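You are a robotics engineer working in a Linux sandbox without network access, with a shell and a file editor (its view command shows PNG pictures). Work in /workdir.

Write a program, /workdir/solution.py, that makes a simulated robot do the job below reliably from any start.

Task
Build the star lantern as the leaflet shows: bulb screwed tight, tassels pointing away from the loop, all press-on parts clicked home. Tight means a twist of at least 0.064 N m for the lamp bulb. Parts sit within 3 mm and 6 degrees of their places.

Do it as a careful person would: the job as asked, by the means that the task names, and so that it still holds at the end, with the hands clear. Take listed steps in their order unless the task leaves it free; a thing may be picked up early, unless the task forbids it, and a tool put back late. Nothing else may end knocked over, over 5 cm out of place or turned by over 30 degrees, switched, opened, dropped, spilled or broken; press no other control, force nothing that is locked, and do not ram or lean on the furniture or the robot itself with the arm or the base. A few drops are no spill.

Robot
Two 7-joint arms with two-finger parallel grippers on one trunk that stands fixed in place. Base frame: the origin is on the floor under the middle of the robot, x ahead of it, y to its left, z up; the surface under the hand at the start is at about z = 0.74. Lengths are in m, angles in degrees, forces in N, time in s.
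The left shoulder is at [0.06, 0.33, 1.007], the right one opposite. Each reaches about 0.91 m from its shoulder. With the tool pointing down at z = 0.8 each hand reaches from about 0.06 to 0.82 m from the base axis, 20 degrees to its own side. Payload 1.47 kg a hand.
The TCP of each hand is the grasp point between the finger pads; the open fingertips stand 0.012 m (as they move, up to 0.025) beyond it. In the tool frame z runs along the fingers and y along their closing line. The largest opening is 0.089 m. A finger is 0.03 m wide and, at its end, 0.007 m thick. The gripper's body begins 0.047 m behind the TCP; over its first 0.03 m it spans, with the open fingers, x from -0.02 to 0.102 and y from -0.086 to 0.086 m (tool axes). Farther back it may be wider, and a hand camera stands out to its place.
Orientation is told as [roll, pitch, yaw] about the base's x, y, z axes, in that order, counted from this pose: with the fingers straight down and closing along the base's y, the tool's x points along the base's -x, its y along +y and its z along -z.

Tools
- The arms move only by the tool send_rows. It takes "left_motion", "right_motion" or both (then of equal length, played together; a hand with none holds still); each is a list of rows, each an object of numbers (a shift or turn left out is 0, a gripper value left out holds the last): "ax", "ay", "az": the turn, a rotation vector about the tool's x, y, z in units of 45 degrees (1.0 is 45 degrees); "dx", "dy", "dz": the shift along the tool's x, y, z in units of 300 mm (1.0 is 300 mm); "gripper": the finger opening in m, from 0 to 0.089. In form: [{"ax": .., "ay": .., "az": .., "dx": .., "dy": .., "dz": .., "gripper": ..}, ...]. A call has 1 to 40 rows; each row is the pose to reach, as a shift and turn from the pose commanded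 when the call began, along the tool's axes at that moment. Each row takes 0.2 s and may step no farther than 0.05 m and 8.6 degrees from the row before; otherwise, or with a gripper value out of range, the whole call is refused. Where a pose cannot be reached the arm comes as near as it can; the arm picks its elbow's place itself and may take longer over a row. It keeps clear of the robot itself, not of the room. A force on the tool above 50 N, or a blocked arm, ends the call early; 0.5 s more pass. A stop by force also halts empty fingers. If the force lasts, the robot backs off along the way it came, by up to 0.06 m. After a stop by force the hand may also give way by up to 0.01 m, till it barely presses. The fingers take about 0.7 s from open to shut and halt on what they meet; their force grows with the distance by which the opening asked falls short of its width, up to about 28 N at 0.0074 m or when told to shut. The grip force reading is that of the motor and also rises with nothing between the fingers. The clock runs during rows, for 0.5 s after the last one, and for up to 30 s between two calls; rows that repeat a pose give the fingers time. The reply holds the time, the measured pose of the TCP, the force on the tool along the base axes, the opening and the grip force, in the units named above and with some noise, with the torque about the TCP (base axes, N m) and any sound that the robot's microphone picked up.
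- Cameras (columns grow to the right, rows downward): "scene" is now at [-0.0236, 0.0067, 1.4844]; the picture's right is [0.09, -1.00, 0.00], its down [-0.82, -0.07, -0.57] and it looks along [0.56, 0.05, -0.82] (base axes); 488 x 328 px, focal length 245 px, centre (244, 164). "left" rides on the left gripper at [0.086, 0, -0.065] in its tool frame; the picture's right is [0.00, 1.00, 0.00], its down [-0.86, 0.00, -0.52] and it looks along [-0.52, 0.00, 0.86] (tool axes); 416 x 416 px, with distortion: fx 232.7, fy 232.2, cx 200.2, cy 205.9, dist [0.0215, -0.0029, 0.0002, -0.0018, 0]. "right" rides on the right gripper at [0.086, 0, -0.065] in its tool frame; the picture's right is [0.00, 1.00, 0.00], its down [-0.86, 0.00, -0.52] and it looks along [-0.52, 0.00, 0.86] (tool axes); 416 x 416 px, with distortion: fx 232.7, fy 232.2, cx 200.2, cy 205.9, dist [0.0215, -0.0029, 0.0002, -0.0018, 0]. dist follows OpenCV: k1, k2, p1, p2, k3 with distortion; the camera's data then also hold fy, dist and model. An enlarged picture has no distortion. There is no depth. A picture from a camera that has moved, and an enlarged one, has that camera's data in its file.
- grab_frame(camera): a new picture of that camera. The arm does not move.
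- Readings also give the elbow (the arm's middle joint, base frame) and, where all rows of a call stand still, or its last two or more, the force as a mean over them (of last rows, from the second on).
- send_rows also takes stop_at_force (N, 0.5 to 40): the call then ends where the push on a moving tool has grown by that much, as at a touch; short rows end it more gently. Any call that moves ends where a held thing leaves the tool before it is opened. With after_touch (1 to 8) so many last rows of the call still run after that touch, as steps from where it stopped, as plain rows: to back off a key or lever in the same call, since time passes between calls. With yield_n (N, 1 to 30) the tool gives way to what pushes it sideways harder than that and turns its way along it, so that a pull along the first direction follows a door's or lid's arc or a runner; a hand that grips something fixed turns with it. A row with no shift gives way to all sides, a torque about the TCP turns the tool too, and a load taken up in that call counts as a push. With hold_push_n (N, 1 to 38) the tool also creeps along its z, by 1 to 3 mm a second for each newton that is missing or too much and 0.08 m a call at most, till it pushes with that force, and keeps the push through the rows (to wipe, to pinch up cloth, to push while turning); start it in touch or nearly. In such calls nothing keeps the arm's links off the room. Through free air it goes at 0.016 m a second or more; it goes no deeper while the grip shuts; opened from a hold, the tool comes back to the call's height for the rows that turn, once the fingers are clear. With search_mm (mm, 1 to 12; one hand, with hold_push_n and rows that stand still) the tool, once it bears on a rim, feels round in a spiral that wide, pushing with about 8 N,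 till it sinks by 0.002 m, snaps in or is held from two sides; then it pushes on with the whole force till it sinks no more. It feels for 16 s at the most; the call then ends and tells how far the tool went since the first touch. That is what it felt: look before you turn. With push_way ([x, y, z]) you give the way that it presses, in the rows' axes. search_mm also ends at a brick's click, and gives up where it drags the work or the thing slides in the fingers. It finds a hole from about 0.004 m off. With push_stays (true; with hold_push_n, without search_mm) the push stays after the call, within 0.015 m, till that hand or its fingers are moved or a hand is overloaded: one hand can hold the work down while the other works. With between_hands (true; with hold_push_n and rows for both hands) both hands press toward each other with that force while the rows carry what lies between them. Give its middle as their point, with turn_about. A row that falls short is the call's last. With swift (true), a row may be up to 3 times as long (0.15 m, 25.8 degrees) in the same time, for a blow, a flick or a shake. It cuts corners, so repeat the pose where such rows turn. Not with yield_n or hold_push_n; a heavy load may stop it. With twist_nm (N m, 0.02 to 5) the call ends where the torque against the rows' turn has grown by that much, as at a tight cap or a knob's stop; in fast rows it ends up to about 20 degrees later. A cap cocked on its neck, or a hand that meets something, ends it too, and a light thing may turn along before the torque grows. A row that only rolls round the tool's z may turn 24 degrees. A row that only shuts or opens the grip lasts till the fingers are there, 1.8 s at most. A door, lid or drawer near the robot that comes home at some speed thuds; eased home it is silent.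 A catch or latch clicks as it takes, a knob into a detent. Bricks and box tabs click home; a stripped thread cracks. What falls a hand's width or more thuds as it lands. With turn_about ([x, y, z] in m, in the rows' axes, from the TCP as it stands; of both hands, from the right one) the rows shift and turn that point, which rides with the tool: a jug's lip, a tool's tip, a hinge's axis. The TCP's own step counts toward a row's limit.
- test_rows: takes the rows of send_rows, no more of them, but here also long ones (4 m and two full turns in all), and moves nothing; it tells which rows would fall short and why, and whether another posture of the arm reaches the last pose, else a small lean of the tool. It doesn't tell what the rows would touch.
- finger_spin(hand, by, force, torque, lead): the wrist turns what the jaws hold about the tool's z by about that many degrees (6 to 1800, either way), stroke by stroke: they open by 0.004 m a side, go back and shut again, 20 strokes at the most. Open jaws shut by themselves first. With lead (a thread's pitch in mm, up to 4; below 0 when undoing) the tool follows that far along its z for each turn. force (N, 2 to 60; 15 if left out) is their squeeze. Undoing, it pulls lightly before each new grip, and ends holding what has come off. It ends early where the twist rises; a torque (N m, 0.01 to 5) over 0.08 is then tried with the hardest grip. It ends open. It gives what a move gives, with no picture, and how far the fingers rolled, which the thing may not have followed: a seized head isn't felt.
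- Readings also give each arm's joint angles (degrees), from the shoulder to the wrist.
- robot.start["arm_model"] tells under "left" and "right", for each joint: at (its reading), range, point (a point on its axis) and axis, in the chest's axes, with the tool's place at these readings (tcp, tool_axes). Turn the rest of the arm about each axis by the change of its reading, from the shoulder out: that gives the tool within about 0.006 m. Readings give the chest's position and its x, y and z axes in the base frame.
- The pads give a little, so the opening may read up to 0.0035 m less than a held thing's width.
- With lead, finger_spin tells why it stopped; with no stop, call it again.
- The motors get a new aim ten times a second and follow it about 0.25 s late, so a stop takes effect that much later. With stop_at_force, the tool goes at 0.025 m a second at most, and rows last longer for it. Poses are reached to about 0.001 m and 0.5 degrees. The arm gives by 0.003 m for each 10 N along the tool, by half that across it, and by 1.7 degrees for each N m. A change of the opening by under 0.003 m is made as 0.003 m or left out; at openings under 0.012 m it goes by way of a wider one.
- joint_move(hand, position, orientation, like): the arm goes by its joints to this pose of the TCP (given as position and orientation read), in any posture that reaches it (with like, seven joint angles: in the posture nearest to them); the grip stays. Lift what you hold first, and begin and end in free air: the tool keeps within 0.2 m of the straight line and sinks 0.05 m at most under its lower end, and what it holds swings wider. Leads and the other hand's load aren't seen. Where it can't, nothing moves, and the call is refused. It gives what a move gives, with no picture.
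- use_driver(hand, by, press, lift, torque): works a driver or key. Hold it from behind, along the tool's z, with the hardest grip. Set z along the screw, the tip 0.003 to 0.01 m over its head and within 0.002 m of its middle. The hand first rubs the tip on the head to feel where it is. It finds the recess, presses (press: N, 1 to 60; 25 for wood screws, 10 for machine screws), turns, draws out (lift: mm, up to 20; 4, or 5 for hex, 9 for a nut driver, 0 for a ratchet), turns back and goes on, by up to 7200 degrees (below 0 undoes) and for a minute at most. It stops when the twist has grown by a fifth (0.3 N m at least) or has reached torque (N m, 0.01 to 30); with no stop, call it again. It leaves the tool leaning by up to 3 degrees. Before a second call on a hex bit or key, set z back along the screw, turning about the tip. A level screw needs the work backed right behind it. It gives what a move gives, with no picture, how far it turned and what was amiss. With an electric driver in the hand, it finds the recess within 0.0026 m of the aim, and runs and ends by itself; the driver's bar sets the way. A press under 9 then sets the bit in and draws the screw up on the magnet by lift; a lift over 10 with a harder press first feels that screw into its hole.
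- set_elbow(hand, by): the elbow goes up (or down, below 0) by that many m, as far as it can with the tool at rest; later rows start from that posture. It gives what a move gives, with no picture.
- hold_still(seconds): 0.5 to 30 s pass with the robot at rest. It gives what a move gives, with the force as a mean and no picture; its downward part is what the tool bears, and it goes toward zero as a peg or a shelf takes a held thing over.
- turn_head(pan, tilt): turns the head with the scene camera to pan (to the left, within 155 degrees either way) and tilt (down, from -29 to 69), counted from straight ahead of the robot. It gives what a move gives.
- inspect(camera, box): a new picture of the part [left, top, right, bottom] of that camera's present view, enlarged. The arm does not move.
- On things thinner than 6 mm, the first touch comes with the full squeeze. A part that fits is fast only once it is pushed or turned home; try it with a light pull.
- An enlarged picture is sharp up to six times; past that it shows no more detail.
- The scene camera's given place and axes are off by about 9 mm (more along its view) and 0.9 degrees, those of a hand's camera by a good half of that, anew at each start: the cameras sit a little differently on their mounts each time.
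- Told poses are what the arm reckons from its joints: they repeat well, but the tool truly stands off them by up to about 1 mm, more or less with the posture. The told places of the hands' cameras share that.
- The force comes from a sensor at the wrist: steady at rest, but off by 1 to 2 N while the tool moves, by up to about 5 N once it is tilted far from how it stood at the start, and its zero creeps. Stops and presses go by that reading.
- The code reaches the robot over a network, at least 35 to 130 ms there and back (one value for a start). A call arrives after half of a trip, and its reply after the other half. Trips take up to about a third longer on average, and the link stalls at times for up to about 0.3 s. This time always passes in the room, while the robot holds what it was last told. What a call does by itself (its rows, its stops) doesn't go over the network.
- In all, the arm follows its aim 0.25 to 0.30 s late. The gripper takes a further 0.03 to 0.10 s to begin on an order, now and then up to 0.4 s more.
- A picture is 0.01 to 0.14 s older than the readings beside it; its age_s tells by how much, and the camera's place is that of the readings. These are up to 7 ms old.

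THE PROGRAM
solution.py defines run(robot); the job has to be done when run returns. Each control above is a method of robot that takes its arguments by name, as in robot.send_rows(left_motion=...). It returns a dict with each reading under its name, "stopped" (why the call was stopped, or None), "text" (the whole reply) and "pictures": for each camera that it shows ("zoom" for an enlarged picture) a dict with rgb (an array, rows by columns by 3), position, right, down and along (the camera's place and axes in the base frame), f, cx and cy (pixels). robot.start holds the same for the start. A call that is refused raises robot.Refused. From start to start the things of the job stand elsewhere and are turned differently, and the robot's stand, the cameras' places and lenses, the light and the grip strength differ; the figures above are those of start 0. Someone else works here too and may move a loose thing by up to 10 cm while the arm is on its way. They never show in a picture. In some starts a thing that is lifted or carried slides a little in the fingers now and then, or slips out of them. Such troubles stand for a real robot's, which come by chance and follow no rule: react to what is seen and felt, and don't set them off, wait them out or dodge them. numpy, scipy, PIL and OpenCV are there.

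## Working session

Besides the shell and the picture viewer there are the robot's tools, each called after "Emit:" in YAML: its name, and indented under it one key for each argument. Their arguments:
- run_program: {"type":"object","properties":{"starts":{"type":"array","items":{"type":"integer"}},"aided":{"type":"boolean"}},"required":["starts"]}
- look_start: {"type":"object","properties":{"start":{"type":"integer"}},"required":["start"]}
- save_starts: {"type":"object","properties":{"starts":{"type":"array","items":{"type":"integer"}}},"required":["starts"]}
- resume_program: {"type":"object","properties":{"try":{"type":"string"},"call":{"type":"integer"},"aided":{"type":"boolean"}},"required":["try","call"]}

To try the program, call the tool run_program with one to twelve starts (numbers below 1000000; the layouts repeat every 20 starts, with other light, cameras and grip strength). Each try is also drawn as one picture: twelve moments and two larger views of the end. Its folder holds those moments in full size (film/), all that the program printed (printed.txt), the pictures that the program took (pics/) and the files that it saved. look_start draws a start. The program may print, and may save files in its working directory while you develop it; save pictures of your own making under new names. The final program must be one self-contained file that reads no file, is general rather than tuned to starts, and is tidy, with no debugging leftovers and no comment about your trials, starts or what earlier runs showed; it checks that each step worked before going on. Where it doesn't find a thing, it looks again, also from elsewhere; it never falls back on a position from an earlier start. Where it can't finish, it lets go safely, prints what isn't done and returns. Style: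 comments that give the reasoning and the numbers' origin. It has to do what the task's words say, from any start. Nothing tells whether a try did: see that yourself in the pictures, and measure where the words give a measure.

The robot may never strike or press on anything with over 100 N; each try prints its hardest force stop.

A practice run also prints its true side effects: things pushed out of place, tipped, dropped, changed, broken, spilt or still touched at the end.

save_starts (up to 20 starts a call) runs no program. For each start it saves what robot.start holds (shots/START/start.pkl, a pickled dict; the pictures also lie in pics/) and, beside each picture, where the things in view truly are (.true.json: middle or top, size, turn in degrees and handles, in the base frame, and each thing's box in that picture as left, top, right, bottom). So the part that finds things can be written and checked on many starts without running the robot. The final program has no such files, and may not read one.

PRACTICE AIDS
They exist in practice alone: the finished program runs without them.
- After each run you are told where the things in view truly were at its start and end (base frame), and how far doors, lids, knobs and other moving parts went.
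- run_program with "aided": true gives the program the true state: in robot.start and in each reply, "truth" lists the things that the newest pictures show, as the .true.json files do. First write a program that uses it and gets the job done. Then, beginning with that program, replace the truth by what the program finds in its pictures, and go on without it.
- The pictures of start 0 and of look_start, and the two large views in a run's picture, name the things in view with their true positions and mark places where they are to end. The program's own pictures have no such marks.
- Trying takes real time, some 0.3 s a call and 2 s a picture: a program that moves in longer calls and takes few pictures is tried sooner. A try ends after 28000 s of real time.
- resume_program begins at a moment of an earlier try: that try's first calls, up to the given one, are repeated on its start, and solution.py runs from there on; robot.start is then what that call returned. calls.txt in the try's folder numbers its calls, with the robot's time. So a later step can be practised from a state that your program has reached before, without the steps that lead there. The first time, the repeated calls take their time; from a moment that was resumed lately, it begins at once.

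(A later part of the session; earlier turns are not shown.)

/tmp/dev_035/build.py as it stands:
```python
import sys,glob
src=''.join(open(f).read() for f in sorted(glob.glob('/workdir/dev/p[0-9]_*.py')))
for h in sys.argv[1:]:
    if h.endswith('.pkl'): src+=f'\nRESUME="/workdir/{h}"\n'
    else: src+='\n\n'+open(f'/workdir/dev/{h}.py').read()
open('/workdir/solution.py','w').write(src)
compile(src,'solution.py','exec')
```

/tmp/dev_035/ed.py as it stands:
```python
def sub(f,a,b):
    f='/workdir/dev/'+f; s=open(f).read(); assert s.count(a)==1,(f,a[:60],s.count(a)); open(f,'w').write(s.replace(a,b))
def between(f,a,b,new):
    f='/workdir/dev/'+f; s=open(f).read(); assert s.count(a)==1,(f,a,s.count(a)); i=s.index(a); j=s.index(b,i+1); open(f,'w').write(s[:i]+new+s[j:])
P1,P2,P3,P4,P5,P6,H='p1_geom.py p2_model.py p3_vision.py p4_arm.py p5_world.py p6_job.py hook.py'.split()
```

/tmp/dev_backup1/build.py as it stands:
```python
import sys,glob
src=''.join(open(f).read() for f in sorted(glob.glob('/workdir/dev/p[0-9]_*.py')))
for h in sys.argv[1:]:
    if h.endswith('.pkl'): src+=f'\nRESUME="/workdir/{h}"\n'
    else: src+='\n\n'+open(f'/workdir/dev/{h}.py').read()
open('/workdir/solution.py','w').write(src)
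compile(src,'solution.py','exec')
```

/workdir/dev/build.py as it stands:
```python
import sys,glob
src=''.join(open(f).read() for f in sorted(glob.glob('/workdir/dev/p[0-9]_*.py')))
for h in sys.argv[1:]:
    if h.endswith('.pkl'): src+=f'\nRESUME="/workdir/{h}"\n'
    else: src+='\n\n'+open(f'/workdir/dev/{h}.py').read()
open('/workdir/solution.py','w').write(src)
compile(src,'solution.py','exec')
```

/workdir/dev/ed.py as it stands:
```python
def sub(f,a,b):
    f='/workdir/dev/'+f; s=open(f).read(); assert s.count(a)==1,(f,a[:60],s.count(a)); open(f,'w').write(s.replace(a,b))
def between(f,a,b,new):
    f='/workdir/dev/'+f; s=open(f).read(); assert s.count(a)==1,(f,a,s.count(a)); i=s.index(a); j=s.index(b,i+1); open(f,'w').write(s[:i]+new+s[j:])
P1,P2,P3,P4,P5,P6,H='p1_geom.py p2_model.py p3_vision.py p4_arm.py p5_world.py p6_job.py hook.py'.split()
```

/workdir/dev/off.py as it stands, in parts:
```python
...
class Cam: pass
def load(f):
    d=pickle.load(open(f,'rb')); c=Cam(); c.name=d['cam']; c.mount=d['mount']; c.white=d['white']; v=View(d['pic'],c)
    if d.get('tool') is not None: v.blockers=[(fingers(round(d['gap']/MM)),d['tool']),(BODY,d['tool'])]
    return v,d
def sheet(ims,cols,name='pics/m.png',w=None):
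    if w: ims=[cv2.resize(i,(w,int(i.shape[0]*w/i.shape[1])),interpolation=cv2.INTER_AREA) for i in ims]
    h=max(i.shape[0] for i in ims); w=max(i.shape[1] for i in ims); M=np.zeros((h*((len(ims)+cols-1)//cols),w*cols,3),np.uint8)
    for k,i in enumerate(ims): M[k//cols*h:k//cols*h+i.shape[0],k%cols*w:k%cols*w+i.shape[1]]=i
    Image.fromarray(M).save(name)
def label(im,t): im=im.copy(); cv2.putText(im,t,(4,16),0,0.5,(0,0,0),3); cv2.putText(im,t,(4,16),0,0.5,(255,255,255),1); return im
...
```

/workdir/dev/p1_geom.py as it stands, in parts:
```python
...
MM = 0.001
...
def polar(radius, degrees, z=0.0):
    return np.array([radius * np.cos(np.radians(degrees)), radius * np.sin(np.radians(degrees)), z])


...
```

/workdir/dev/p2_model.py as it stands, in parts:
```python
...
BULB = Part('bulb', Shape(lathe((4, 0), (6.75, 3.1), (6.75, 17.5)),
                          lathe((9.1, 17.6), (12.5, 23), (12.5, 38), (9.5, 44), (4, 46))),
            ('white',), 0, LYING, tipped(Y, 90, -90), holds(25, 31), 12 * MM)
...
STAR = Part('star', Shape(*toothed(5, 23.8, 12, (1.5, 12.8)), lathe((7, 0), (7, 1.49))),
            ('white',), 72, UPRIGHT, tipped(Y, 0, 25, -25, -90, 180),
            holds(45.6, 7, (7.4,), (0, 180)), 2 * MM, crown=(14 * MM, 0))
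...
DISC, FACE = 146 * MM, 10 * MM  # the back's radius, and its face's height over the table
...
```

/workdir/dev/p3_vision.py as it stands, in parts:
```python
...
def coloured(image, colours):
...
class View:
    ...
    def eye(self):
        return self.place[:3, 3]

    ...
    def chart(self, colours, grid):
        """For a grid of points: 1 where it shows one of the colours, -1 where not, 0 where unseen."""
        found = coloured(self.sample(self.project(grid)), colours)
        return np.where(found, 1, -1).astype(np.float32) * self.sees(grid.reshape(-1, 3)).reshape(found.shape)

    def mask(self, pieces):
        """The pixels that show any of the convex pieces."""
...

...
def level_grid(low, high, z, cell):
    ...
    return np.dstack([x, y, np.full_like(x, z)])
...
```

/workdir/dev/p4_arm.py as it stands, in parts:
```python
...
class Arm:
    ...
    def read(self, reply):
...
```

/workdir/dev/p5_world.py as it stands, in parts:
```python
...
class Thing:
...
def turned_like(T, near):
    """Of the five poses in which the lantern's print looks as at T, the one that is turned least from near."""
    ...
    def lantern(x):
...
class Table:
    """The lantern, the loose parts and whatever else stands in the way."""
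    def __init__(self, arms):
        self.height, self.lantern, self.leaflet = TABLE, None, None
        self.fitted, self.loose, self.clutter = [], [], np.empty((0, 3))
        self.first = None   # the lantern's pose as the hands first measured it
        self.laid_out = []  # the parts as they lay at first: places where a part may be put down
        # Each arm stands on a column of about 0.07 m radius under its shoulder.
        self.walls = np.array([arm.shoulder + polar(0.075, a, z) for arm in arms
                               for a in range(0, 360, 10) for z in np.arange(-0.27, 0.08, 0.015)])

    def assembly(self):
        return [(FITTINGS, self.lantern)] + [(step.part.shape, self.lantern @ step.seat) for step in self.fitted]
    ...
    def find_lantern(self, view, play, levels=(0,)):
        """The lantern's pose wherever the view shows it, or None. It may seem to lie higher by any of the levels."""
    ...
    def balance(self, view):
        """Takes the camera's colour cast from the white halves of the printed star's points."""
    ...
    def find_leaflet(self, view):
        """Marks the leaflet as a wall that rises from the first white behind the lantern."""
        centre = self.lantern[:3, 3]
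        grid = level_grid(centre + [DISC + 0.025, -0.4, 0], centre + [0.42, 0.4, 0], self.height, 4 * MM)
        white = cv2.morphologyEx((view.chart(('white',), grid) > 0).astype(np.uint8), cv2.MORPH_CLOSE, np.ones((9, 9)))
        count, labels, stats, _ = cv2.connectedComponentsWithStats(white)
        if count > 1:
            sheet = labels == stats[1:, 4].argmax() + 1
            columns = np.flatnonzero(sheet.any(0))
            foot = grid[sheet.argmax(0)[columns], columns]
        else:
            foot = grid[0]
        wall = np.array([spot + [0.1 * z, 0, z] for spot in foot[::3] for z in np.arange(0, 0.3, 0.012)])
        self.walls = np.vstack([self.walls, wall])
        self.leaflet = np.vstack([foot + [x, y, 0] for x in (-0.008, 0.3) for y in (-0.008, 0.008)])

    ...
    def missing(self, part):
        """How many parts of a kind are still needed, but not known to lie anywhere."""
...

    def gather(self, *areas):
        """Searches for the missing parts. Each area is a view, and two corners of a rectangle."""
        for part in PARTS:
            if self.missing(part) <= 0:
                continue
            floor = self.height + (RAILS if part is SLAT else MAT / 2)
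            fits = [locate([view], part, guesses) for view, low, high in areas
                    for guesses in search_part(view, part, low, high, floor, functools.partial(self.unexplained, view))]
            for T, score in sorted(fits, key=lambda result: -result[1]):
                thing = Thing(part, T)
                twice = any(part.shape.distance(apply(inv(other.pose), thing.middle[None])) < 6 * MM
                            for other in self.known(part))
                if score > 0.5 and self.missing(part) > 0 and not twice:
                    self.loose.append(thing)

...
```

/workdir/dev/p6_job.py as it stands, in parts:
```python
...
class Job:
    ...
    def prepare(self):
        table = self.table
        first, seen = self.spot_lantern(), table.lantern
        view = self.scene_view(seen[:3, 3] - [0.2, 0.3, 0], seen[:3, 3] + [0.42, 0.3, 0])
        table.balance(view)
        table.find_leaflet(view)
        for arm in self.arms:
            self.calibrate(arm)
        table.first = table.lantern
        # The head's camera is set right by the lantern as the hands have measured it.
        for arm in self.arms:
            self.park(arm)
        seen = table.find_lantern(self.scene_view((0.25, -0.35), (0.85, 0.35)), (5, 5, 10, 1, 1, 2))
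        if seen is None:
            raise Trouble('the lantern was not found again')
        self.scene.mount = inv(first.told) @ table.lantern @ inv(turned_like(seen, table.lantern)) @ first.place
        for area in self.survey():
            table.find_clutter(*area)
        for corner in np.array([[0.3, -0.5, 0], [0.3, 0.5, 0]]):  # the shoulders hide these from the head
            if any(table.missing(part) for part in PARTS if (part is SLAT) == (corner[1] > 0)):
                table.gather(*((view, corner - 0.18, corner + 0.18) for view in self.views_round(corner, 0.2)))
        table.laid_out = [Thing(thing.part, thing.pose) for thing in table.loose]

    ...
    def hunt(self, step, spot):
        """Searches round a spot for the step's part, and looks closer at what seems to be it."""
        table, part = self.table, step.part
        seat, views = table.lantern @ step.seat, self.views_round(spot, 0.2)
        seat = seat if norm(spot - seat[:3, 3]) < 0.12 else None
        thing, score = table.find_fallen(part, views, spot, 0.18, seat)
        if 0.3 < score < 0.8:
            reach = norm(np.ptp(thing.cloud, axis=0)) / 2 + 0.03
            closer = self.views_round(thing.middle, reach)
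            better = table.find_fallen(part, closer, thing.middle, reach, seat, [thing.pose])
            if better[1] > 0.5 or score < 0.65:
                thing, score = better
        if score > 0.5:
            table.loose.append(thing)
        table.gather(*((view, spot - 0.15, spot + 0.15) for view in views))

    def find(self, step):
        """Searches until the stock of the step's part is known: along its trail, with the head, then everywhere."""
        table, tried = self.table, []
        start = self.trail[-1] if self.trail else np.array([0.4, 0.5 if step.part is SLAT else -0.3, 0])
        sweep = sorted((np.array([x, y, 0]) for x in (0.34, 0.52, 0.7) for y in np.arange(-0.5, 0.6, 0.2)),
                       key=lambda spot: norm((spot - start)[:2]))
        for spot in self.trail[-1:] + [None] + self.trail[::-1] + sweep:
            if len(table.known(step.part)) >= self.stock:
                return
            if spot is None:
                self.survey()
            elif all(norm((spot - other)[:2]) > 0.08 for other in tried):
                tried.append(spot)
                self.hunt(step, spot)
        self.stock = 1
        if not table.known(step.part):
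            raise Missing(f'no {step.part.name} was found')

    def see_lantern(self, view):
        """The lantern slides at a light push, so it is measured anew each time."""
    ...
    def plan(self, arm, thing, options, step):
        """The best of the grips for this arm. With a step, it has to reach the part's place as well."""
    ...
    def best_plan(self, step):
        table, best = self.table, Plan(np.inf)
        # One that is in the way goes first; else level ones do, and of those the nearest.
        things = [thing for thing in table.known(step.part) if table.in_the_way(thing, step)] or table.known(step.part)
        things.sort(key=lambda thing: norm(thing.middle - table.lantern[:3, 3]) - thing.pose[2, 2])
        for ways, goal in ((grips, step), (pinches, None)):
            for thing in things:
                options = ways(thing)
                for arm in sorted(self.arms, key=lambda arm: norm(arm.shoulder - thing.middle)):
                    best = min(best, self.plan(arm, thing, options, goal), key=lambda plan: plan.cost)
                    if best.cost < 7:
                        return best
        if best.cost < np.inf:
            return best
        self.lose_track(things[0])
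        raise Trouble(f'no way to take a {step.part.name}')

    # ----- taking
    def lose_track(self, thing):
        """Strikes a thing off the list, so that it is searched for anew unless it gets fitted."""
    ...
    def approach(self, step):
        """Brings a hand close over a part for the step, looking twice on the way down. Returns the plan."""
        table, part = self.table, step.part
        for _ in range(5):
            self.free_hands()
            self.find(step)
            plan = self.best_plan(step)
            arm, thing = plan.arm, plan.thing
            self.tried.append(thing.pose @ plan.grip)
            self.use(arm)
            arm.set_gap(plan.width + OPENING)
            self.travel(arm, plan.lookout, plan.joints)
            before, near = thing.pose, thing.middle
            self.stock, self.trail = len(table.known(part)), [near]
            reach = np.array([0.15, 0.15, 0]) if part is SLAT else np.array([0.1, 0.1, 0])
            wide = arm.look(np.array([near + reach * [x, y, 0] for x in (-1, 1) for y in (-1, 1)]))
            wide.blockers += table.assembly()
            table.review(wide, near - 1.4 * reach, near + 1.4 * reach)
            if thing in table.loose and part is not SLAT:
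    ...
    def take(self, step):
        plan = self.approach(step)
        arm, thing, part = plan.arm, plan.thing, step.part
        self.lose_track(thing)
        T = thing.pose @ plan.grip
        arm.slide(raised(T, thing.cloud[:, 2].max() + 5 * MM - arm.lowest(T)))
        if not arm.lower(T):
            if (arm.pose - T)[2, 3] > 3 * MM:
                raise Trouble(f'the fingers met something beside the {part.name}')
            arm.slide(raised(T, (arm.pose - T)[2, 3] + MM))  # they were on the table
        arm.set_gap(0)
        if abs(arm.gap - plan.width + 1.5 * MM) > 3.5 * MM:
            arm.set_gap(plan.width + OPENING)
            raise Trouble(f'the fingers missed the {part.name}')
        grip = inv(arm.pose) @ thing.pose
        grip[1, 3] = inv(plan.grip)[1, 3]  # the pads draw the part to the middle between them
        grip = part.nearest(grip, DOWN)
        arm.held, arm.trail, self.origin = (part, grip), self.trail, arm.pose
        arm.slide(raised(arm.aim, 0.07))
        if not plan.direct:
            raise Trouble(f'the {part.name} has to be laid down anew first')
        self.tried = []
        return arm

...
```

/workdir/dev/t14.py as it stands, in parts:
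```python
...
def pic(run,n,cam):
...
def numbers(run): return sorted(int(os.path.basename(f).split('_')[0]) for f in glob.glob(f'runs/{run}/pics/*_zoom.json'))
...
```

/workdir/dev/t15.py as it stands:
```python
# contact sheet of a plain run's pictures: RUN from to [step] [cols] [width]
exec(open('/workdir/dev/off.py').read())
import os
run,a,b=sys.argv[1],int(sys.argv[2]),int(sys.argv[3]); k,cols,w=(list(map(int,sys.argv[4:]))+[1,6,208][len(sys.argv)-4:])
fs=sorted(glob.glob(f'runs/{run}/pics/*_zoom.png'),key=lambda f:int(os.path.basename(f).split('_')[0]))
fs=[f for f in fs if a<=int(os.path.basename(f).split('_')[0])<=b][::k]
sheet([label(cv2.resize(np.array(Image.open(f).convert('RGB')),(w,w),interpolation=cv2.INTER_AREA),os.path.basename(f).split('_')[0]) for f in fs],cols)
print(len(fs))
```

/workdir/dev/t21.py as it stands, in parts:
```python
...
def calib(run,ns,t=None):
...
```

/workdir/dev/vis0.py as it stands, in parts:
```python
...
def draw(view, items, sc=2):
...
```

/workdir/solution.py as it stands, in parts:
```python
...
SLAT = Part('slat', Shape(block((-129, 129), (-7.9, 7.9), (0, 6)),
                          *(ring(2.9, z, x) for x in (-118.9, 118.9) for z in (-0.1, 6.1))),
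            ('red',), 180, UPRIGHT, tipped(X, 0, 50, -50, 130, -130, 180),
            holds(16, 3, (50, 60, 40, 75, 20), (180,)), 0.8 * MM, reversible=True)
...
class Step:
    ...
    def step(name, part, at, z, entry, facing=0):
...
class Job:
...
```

```bash
cd /workdir && cat dev/t14.py; cat > dev/t24.py <<'EOF'
# replay of prepare()'s head searches for a plain run: RUN  (pictures: 2nd = lantern, 3rd = leaflet, later 4 = again + survey)
exec(open('/workdir/dev/t21.py').read())
import json,os
run=sys.argv[1]
fs=sorted(glob.glob(f'runs/{run}/pics/*_zoom.json'),key=lambda f:int(os.path.basename(f).split('_')[0]))
ns=[int(os.path.basename(f).split('_')[0]) for f in fs if json.load(open(f))['position'][2]>1.4]
print(ns[:9])
c=Cam(); c.mount=np.eye(4); c.white=np.full(3,200.)
t=Table([]); t.walls=np.zeros((0,3))
first=pic(run,ns[2],c); t.lantern=t.find_lantern(first,(5,5,10,1,1,2)); print(six(t.lantern))
v=pic(run,ns[3],c); t.balance(v); t.find_leaflet(v)
print('leaflet',t.leaflet.min(0),t.leaflet.max(0))
areas=[(pic(run,n,c),lo,hi) for n,(lo,hi) in zip(ns[5:8],(((0.2, 0.05), (0.88, 0.7)), ((0.2, -0.33), (0.88, 0.33)), ((0.2, -0.7), (0.88, -0.05))))]
ol=locate
def locate(views,part,g,*a):
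    r=ol(views,part,g,*a)
    if part in (BULB,STAR): print(part.name,six(r[0]).round(),round(r[1],2))
    return r
t.gather(*areas)
print([(x.part.name,(x.middle*1000).round().tolist()) for x in t.loose])
ims=[]
for w in (v,areas[2][0]):
    im=draw(w,[(x.part.shape,x.pose) for x in t.loose])
    m=cv2.resize(np.uint8(w.mask([t.leaflet])),None,fx=2,fy=2,interpolation=0)
    cv2.drawContours(im,cv2.findContours(m,0,1)[0],-1,(255,0,0),1)
    wh=cv2.resize(np.uint8(coloured(w.raw/c.white,('white',)))*255,None,fx=2,fy=2,interpolation=0)
    ims+=[im,np.dstack([wh]*3)]
sheet(ims,2,w=640)
EOF
python dev/t24.py 059_start404
```

```text
exec(open('/workdir/dev/off.py').read())
import json,os
def pic(run,n,cam):
    d=json.load(open(f'runs/{run}/pics/{n:03d}_zoom.json')); d['rgb']=np.array(Image.open(f'runs/{run}/pics/{n:03d}_zoom.png').convert('RGB'))
    return View(d,cam)
def numbers(run): return sorted(int(os.path.basename(f).split('_')[0]) for f in glob.glob(f'runs/{run}/pics/*_zoom.json'))
if __name__=='__main__':
  job=restore('runs/041_start11/job042.pkl'); t=job.table; L=t.lantern
  for run in ('040_start11','041_start11'):
    ns=[n for n in numbers(run) if 10<n<50]
    for n in ns:
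        c=Cam(); c.mount=np.eye(4); c.white=np.full(3,200.); v=pic(run,n,c)
        if v.size[0]!=416: continue
        T=t.find_lantern(v,(4,4,8,1,1,2))
        sc=None if T is None else fit([v],PRINT,T,(1,1,1,.2,.2,.2),reach=1*MM)[1]
        print(run,n,v.focal,(v.eye/MM).round(),None if T is None else six(T),sc)
[3, 9, 10, 11, 44, 45, 46, 47, 73]
[494.43 -89.04 745.01   0.51  -1.03   0.44]
leaflet [ 0.72 -0.5   0.74] [1.2  0.01 0.74]
star [ 243. -349.  741.   -0.   -0.   25.] 0.39
bulb [ 267. -346.  754. -180.   90.    4.] 0.4
[('slat', [414.0, 114.0, 756.0]), ('slat', [448.0, 269.0, 756.0]), ('slat', [519.0, 173.0, 756.0]), ('slat', [455.0, 224.0, 757.0]), ('slat', [415.0, 329.0, 756.0]), ('tassel', [455.0, -561.0, 750.0]), ('tassel', [390.0, -369.0, 750.0]), ('rosette', [405.0, -479.0, 748.0]), ('rosette', [504.0, -351.0, 748.0]), ('rosette', [526.0, -445.0, 749.0]), ('rosette', [645.0, -375.0, 748.0]), ('rosette', [549.0, -518.0, 748.0]), ('shade', [654.0, -496.0, 765.0]), ('bead', [298.0, -180.0, 750.0])]
```

View /workdir/pics/m.png

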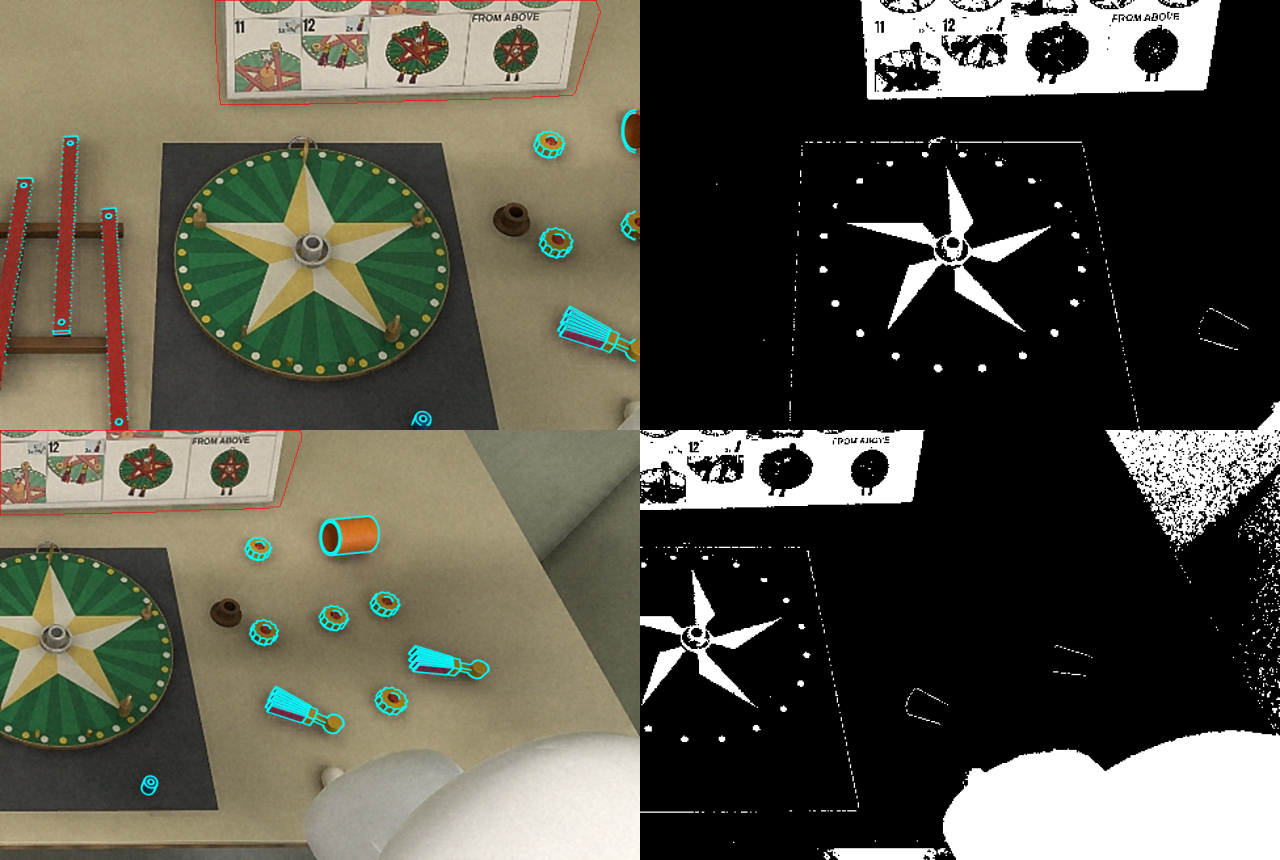

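```bash
cd /workdir && python - <<'EOF'
s=open('dev/t24.py').read()
s=s.replace("areas=[","""hc,t2=calib(run,[n for n in numbers(run) if ns[3]<n<ns[4]][-5:]); print('hands',six(t2.lantern))
seen=t.find_lantern(pic(run,ns[4],c),(5,5,10,1,1,2)); t.lantern=t.first=t2.lantern
c.mount=inv(first.told)@t.lantern@inv(turned_like(seen,t.lantern))@first.place; print('mount',six(c.mount))
if len(sys.argv)>2: t.find_leaflet(v)
areas=[""",1)
open('dev/t24.py','w').write(s)
EOF
python dev/t24.py 059_start404 again; cp pics/m.png pics/m2.png; echo; python dev/t24.py 059_start404
```

```text
[3, 9, 10, 11, 44, 45, 46, 47, 73]
[494.43 -89.04 745.01   0.51  -1.03   0.44]
leaflet [ 0.72 -0.5   0.74] [1.2  0.01 0.74]
hands [472.68 -99.62 750.04   0.     0.     0.06]
mount [  0.39  -1.13 -15.36  -1.02   0.65   0.01]
star [ 218. -365.  741.   -0.   -0.   25.] 0.4
bulb [ 246. -360.  753.  178.   90.    3.] 0.39
[('slat', [396.0, 105.0, 756.0]), ('slat', [499.0, 162.0, 756.0]), ('slat', [430.0, 259.0, 756.0]), ('slat', [397.0, 320.0, 756.0]), ('slat', [438.0, 215.0, 756.0]), ('tassel', [370.0, -383.0, 750.0]), ('tassel', [436.0, -579.0, 750.0]), ('rosette', [386.0, -496.0, 748.0]), ('rosette', [486.0, -365.0, 748.0]), ('rosette', [508.0, -461.0, 749.0]), ('rosette', [626.0, -389.0, 748.0]), ('rosette', [530.0, -535.0, 748.0]), ('shade', [636.0, -512.0, 765.0]), ('bead', [280.0, -191.0, 750.0])]

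[3, 9, 10, 11, 44, 45, 46, 47, 73]
[494.43 -89.04 745.01   0.51  -1.03   0.44]
leaflet [ 0.72 -0.5   0.74] [1.2  0.01 0.74]
hands [472.68 -99.62 750.04   0.     0.     0.06]
mount [  0.39  -1.13 -15.36  -1.02   0.65   0.01]
star [ 218. -365.  741.   -0.   -0.   25.] 0.4
bulb [ 714. -389.  754.  173.   90.  109.] 0.51
bulb [ 246. -360.  753.  178.   90.    3.] 0.39
[('slat', [396.0, 105.0, 756.0]), ('slat', [499.0, 162.0, 756.0]), ('slat', [430.0, 259.0, 756.0]), ('slat', [397.0, 320.0, 756.0]), ('slat', [438.0, 215.0, 756.0]), ('tassel', [370.0, -383.0, 750.0]), ('tassel', [436.0, -579.0, 750.0]), ('rosette', [386.0, -496.0, 748.0]), ('rosette', [486.0, -365.0, 748.0]), ('rosette', [508.0, -461.0, 749.0]), ('rosette', [626.0, -389.0, 748.0]), ('rosette', [530.0, -535.0, 748.0]), ('shade', [636.0, -512.0, 765.0]), ('bead', [280.0, -191.0, 750.0]), ('bulb', [727.0, -415.0, 754.0])]
```

View /workdir/pics/m.png

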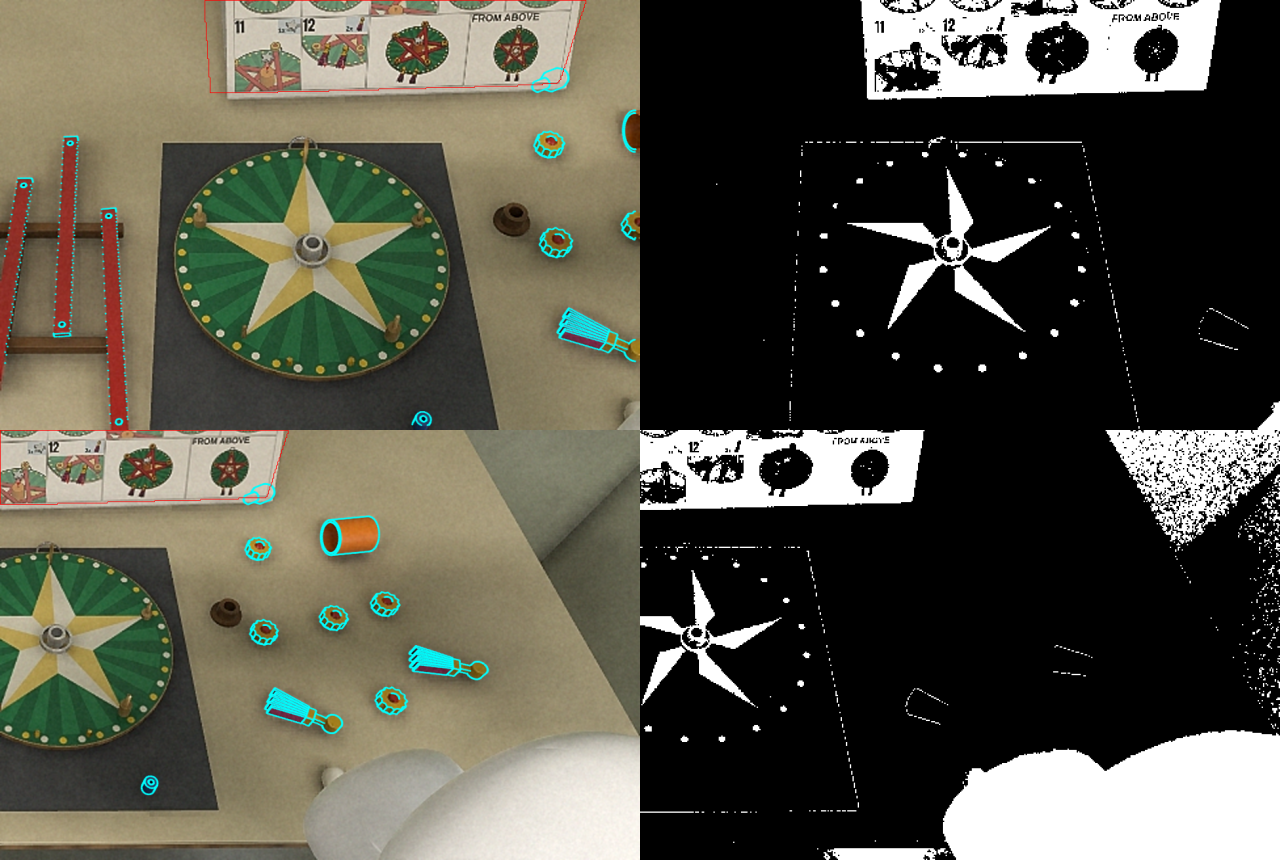

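```bash
cd /workdir
cat > dev/t25.py <<'EOF'
# leaflet finder with several closing kernels, on all plain runs
exec(open('/workdir/dev/t21.py').read())
from multiprocessing import Pool
def one(run):
    fs=sorted(glob.glob(f'runs/{run}/pics/*_zoom.json'),key=lambda f:int(os.path.basename(f).split('_')[0]))[:12]
    ns=[int(os.path.basename(f).split('_')[0]) for f in fs if json.load(open(f))['position'][2]>1.4]
    if len(ns)<4: return None
    c=Cam(); c.mount=np.eye(4); c.white=np.full(3,200.)
    t=Table([]); t.walls=np.zeros((0,3))
    T=t.find_lantern(pic(run,ns[2],c),(5,5,10,1,1,2))
    if T is None: return run,'no lantern',None
    t.lantern=T; v=pic(run,ns[3],c); t.balance(v)
    centre=T[:3,3]; grid=level_grid(centre+[DISC+.025,-.4,0],centre+[.42,.4,0],t.height,4*MM); out=[]
    raw=(v.chart(('white',),grid)>0).astype(np.uint8)
    for k in (9,5,3):
        w=cv2.morphologyEx(raw,cv2.MORPH_CLOSE,np.ones((k,k)))
        n,l,st,_=cv2.connectedComponentsWithStats(w); sh=l==st[1:,4].argmax()+1; col=np.flatnonzero(sh.any(0)); foot=grid[sh.argmax(0)[col],col]-centre
        out.append(f'k{k} x{foot[:,0].min()/MM:.0f}/{np.median(foot[:,0])/MM:.0f} y{foot[0,1]/MM:.0f}..{foot[-1,1]/MM:.0f}')
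    return run,' | '.join(out),label(cv2.resize(v.raw,(244,164),interpolation=cv2.INTER_AREA),run[4:])
runs=[os.path.basename(r) for r in sorted(glob.glob('runs/05[2-9]_*')+glob.glob('runs/04[05]_*'))]
R=[r for r in Pool(4).map(one,runs) if r]
for r in R: print(r[0],r[1])
sheet([r[2] for r in R if r[2] is not None][-30:],5)
EOF
python dev/t25.py
```

```text
Traceback (most recent call last):
  File "/workdir/dev/t25.py", line 21, in <module>
    R=[r for r in Pool(4).map(one,runs) if r]
                  ~~~~~~~~~~~^^^^^^^^^^
_pickle.PicklingError: Can't pickle <function one at 0x7f86ec5d1580>: import of module 'x' failed
```

View /workdir/pics/m.png

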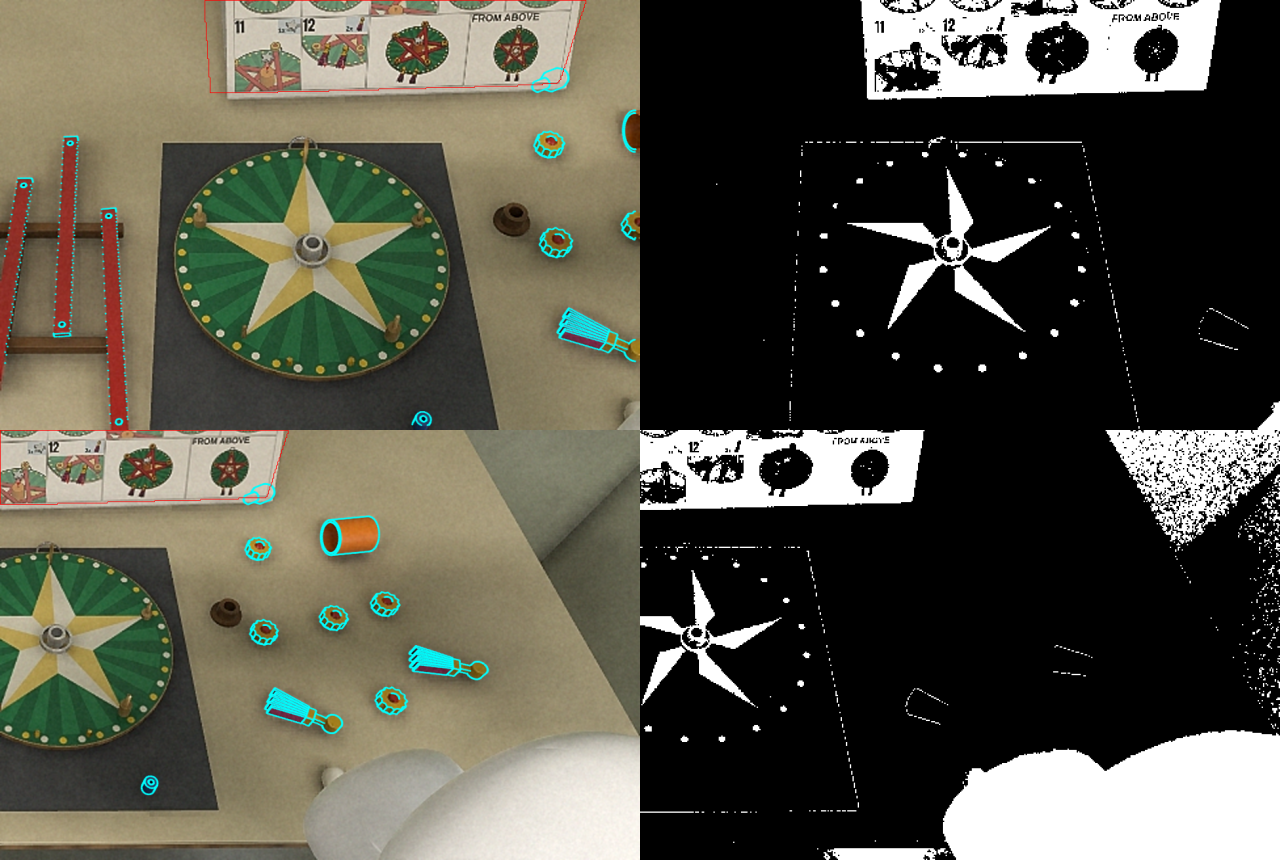

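```bash
cd /workdir && sed -i 's/Pool(4).map(one,runs)/map(one,runs)/' dev/t25.py && python dev/t25.py
```

```text
054_start346 k9 x227/239 y-304..176 | k5 x227/239 y-304..176 | k3 x227/239 y-304..176
054_start347 k9 x171/211 y-196..288 | k5 x171/211 y-196..288 | k3 x179/211 y-196..288
054_start348 k9 x223/235 y-256..224 | k5 x223/235 y-256..224 | k3 x223/235 y-256..224
054_start349 k9 x207/219 y-116..368 | k5 x207/219 y-116..368 | k3 x207/219 y-116..368
054_start350 k9 x223/239 y-224..260 | k5 x223/239 y-224..260 | k3 x223/239 y-224..260
055_start347 k9 x171/213 y-196..288 | k5 x171/213 y-196..288 | k3 x179/213 y-196..288
055_start52 k9 x171/195 y-144..340 | k5 x171/195 y-144..340 | k3 x179/195 y-144..340
055_start54 k9 x235/251 y-136..340 | k5 x235/251 y-136..340 | k3 x235/251 y-136..340
055_start59 k9 x223/223 y-188..292 | k5 x223/223 y-188..292 | k3 x223/223 y-188..292
056_start54 k9 x235/251 y-136..340 | k5 x235/251 y-136..340 | k3 x235/251 y-136..340
056_start55 k9 x195/199 y-260..228 | k5 x195/199 y-260..228 | k3 x195/199 y-260..228
056_start57 k9 x215/223 y-276..212 | k5 x215/223 y-276..212 | k3 x215/223 y-276..212
056_start59 k9 x223/223 y-188..292 | k5 x223/223 y-188..292 | k3 x223/223 y-188..292
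057_start407 k9 x211/239 y-208..280 | k5 x211/239 y-208..280 | k3 x211/239 y-208..280
057_start412 k9 x199/227 y-164..320 | k5 x199/227 y-164..320 | k3 x199/227 y-164..320
057_start414 k9 x223/231 y-132..344 | k5 x223/231 y-132..344 | k3 x223/231 y-132..344
057_start415 k9 x215/215 y-264..228 | k5 x215/215 y-264..228 | k3 x215/215 y-264..228
057_start417 k9 x231/243 y-276..212 | k5 x231/243 y-276..212 | k3 x231/243 y-276..212
058_start403 k9 x207/239 y-252..232 | k5 x207/239 y-252..232 | k3 x207/239 y-252..232
058_start411 k9 x203/227 y-304..180 | k5 x203/227 y-304..180 | k3 x203/227 y-304..180
058_start416 k9 x171/199 y-240..260 | k5 x171/199 y-240..260 | k3 x171/199 y-240..260
058_start418 k9 x263/293 y-264..204 | k5 x263/293 y-264..204 | k3 x263/293 y-264..204
058_start419 k9 x251/255 y-188..304 | k5 x251/255 y-188..304 | k3 x251/255 y-188..304
059_start400 k9 x191/207 y-172..312 | k5 x191/207 y-172..312 | k3 x191/207 y-172..312
059_start401 k9 x235/243 y-236..240 | k5 x235/243 y-236..240 | k3 x235/243 y-236..240
059_start402 k9 x171/211 y-228..268 | k5 x203/211 y-228..268 | k3 x203/211 y-228..268
059_start404 k9 x235/243 y-400..96 | k5 x235/243 y-384..96 | k3 x235/243 y-384..96
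059_start405 k9 x171/223 y-304..188 | k5 x195/223 y-304..188 | k3 x195/223 y-304..188
```

View /workdir/pics/m.png

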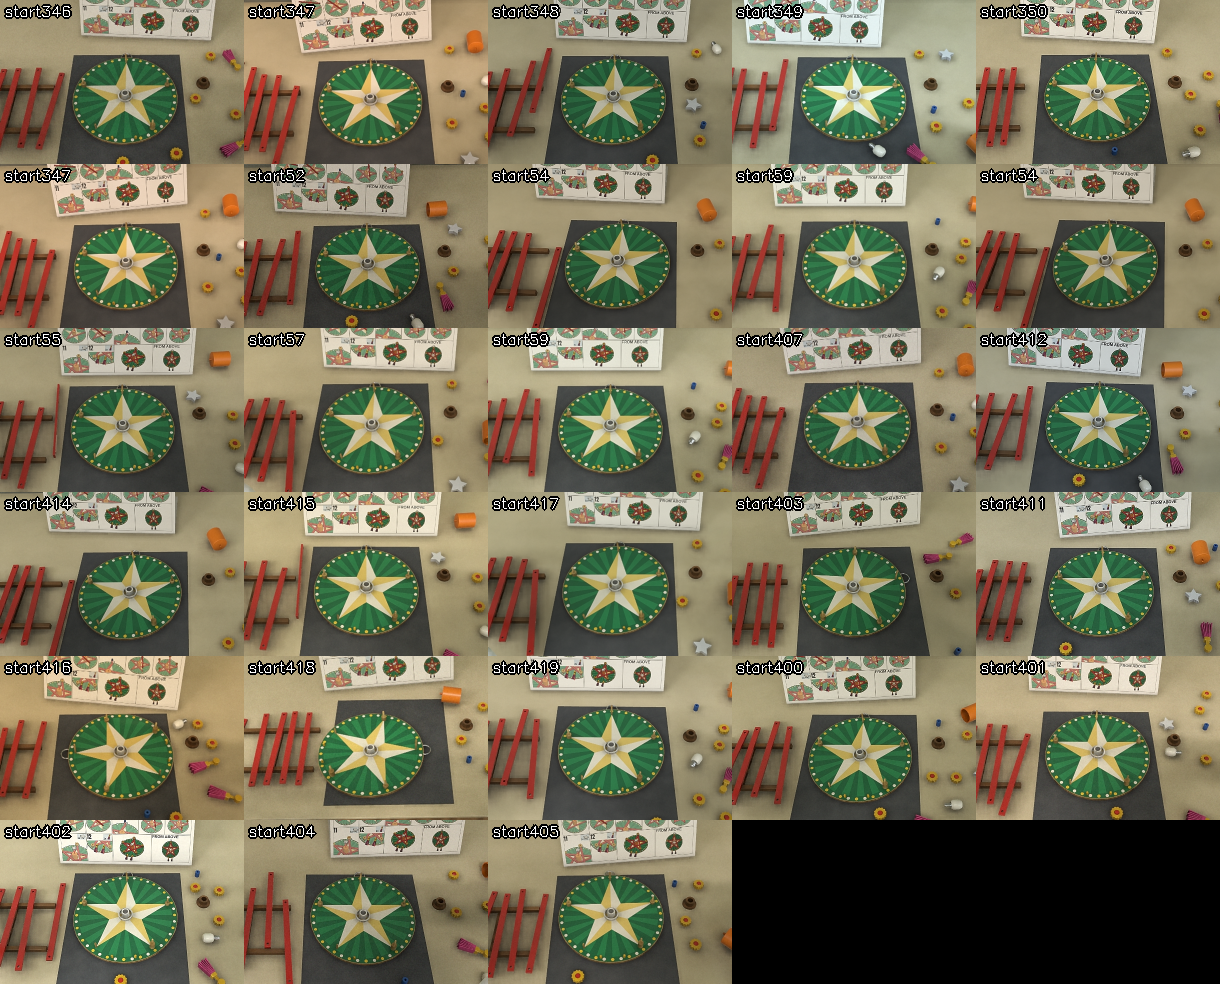

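```bash
cd /workdir && python - <<'EOF'
exec(open('dev/ed.py').read())
# leaflet: marked again once the head's camera is set right
sub(P5,"""        self.laid_out = []  # the parts as they lay at first: places where a part may be put down
        # Each arm stands on a column of about 0.07 m radius under its shoulder.
        self.walls = np.array([arm.shoulder + polar(0.075, a, z) for arm in arms
                               for a in range(0, 360, 10) for z in np.arange(-0.27, 0.08, 0.015)])
""","""        self.laid_out = []  # the parts as they lay at first: places where a part may be put down
        self.letdowns = []  # where a part seemed to lie, once for each try that has not got hold of it
        # Each arm stands on a column of about 0.07 m radius under its shoulder.
        self.walls = self.columns = np.array([arm.shoulder + polar(0.075, a, z) for arm in arms
                                              for a in range(0, 360, 10) for z in np.arange(-0.27, 0.08, 0.015)])
""")
sub(P5,"cv2.MORPH_CLOSE, np.ones((9, 9)))","cv2.MORPH_CLOSE, np.ones((5, 5)))")
sub(P5,"self.walls = np.vstack([self.walls, wall])","self.walls = np.vstack([self.columns, wall])")
sub(P6,"""@ inv(turned_like(seen, table.lantern)) @ first.place
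""","""@ inv(turned_like(seen, table.lantern)) @ first.place
        table.find_leaflet(view)  # anew, or a strip of it would be left over to pass for a white part
""")
# a likeness must not hold up the search
sub(P5,"""    def gather(self, *areas):""","""    def credible(self, thing, score):
        \"\"\"Whether a fit counts as a find. What keeps letting the hand down may be glare, paper or the robot's arm.\"\"\"
        return score > 0.5 and sum(norm(spot - thing.middle) < 0.04 for spot in self.letdowns) < 4

    def gather(self, *areas):""")
sub(P5,"if score > 0.5 and self.missing(part) > 0 and not twice:","if self.credible(thing, score) and self.missing(part) > 0 and not twice:")
sub(P6,"""        if score > 0.5:
            table.loose.append(thing)""","""        if table.credible(thing, score):
            table.loose.append(thing)""")
sub(P6,"""                self.hunt(step, spot)
        self.stock = 1
""","""                self.hunt(step, spot)
        if table.letdowns:  # with nothing better anywhere, those places get another chance
            table.letdowns = []
            self.find(step)
        self.stock = 1
""")
sub(P6,"""        self.lose_track(things[0])
""","""        self.lose_track(things[0])
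        table.letdowns.append(things[0].middle)
""")
sub(P6,"""            self.tried.append(thing.pose @ plan.grip)
""","""            self.tried.append(thing.pose @ plan.grip)
            table.letdowns.append(thing.middle)
""")
sub(P6,"""        arm.held, arm.trail, self.origin = (part, grip), self.trail, arm.pose
""","""        arm.held, arm.trail, self.origin = (part, grip), self.trail, arm.pose
        self.table.letdowns = []
""")
EOF
sed -n '/def find(self, step)/,/def see_lantern/p' dev/p6_job.py; grep -n "slat 5\|tassel 2" runs/059_start40[25]/printed.txt; awk '{print $NF}' runs/059_start402/calls.txt | uniq -c | head -0; python - <<'EOF'
import glob,os
for s in (402,405):
    print(s,[int(os.path.basename(f).split('_')[0]) for f in sorted(glob.glob(f'/workdir/runs/059_start{s}/pics/*_zoom.png'))][85:])
EOF
```

```text
    def find(self, step):
        """Searches until the stock of the step's part is known: along its trail, with the head, then everywhere."""
        table, tried = self.table, []
        start = self.trail[-1] if self.trail else np.array([0.4, 0.5 if step.part is SLAT else -0.3, 0])
        sweep = sorted((np.array([x, y, 0]) for x in (0.34, 0.52, 0.7) for y in np.arange(-0.5, 0.6, 0.2)),
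                       key=lambda spot: norm((spot - start)[:2]))
        for spot in self.trail[-1:] + [None] + self.trail[::-1] + sweep:
            if len(table.known(step.part)) >= self.stock:
                return
            if spot is None:
                self.survey()
            elif all(norm((spot - other)[:2]) > 0.08 for other in tried):
                tried.append(spot)
                self.hunt(step, spot)
        if table.letdowns:  # with nothing better anywhere, those places get another chance
            table.letdowns = []
            self.find(step)
        self.stock = 1
        if not table.known(step.part):
            raise Missing(f'no {step.part.name} was found')

    def see_lantern(self, view):
runs/059_start402/printed.txt:1:slat 5: the slat 5 is not seen in its place
runs/059_start405/printed.txt:1:slat 5: the slat slipped out of the fingers
runs/059_start405/printed.txt:2:tassel 2: no way to the place of the tassel 2
402 [371, 375, 382, 385, 388, 394, 395, 398, 403, 407, 410, 418, 419, 422, 429, 432, 436, 442, 443, 446, 453, 456, 459, 465, 466, 470, 477, 482, 485, 488, 492, 494, 496, 499, 501, 503, 506, 509, 516, 517, 520, 528, 541, 545, 548, 554, 555, 560, 561, 564, 574]
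405 [375, 376, 382, 385, 388, 394, 395, 398, 404, 408, 411, 417, 418, 423, 424, 429, 437, 440, 443, 449, 450, 455, 456, 460, 468, 471, 474, 477, 483, 484, 487, 494, 508, 511, 514, 520, 521, 532, 533, 536, 538, 540, 543, 545, 547, 549, 552, 555, 562, 563, 566, 574]
```

```bash
cd /workdir && python dev/t15.py 059_start402 262 372 1 7 180 && cp pics/m.png pics/m402.png && python dev/t15.py 059_start405 508 575 1 7 180 && cp pics/m.png pics/m405.png
```

```text
26
20
```

View /workdir/pics/m402.png

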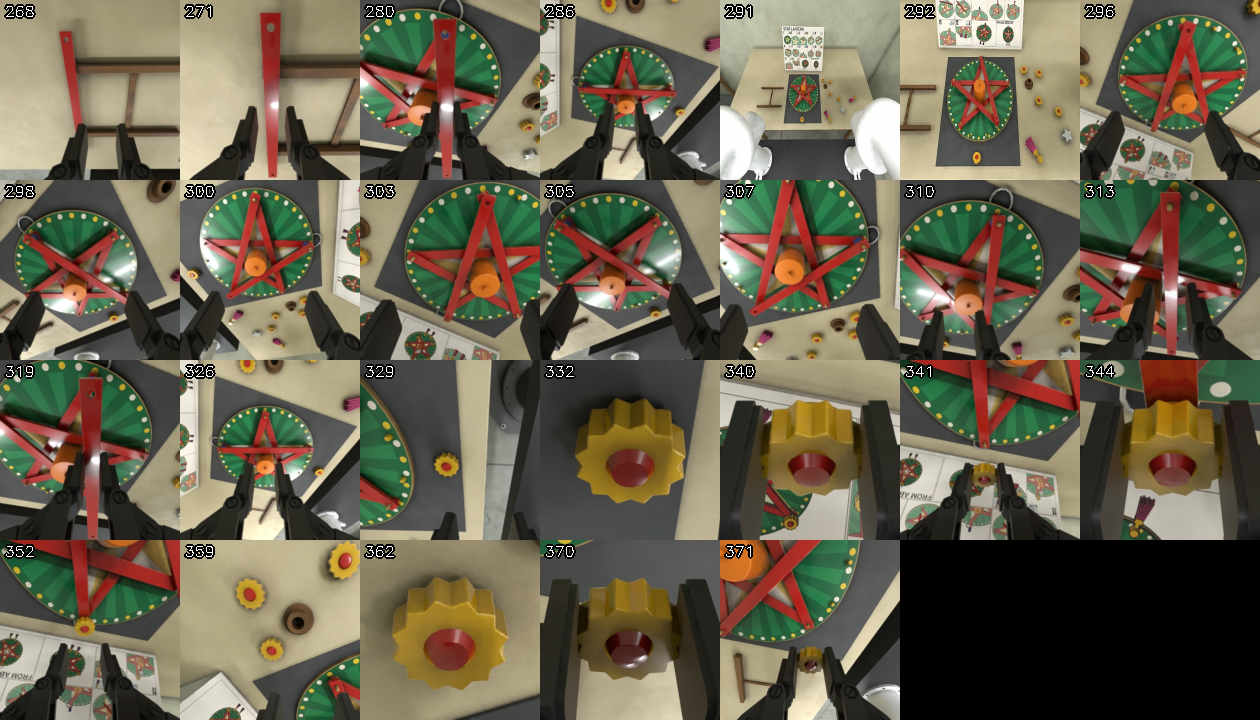

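View /workdir/pics/m405.png

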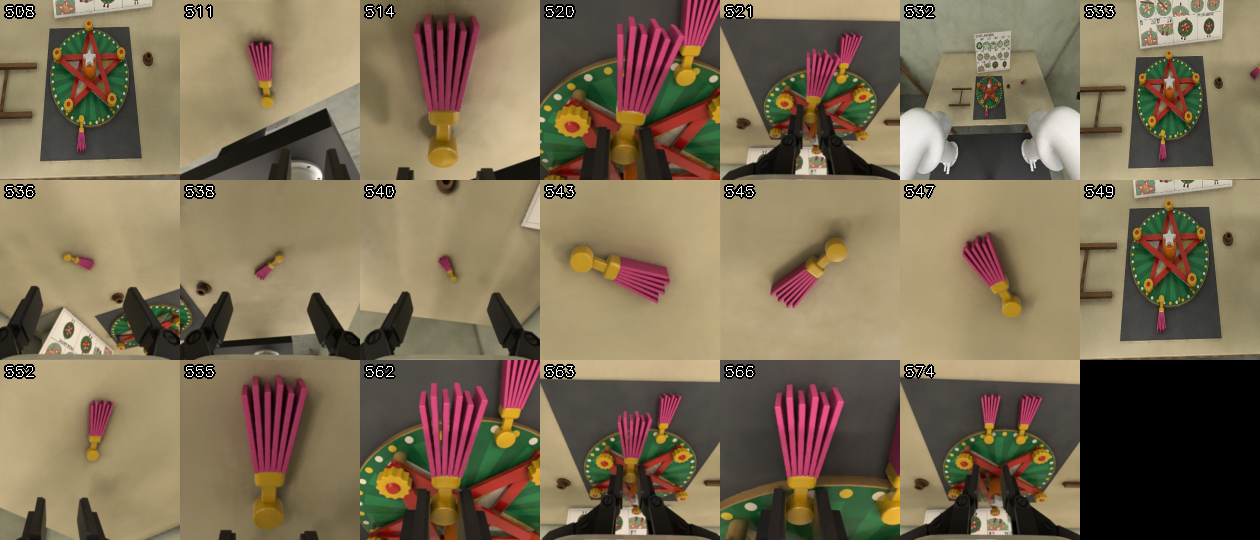

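```bash
cd /workdir && cat > dev/inj4.py <<'EOF'
CAP=750
def _inj4():
    of=Table.find_leaflet
    Table.find_leaflet=lambda t,v: of(t,v) if t.leaflet is None else None
    og=Job.fit_part
    def fp(j,step,n):
        if step.part is SLAT: raise SystemError('enough')
        return og(j,step,n)
    Job.fit_part=fp
EXTRA.append(_inj4)
EOF
python dev/build.py && cp solution.py keep/v6.py && python dev/unused.py; awk 'length>120' solution.py; python dev/build.py hook inj4
```

```text
[]
outline {'eye'}
```

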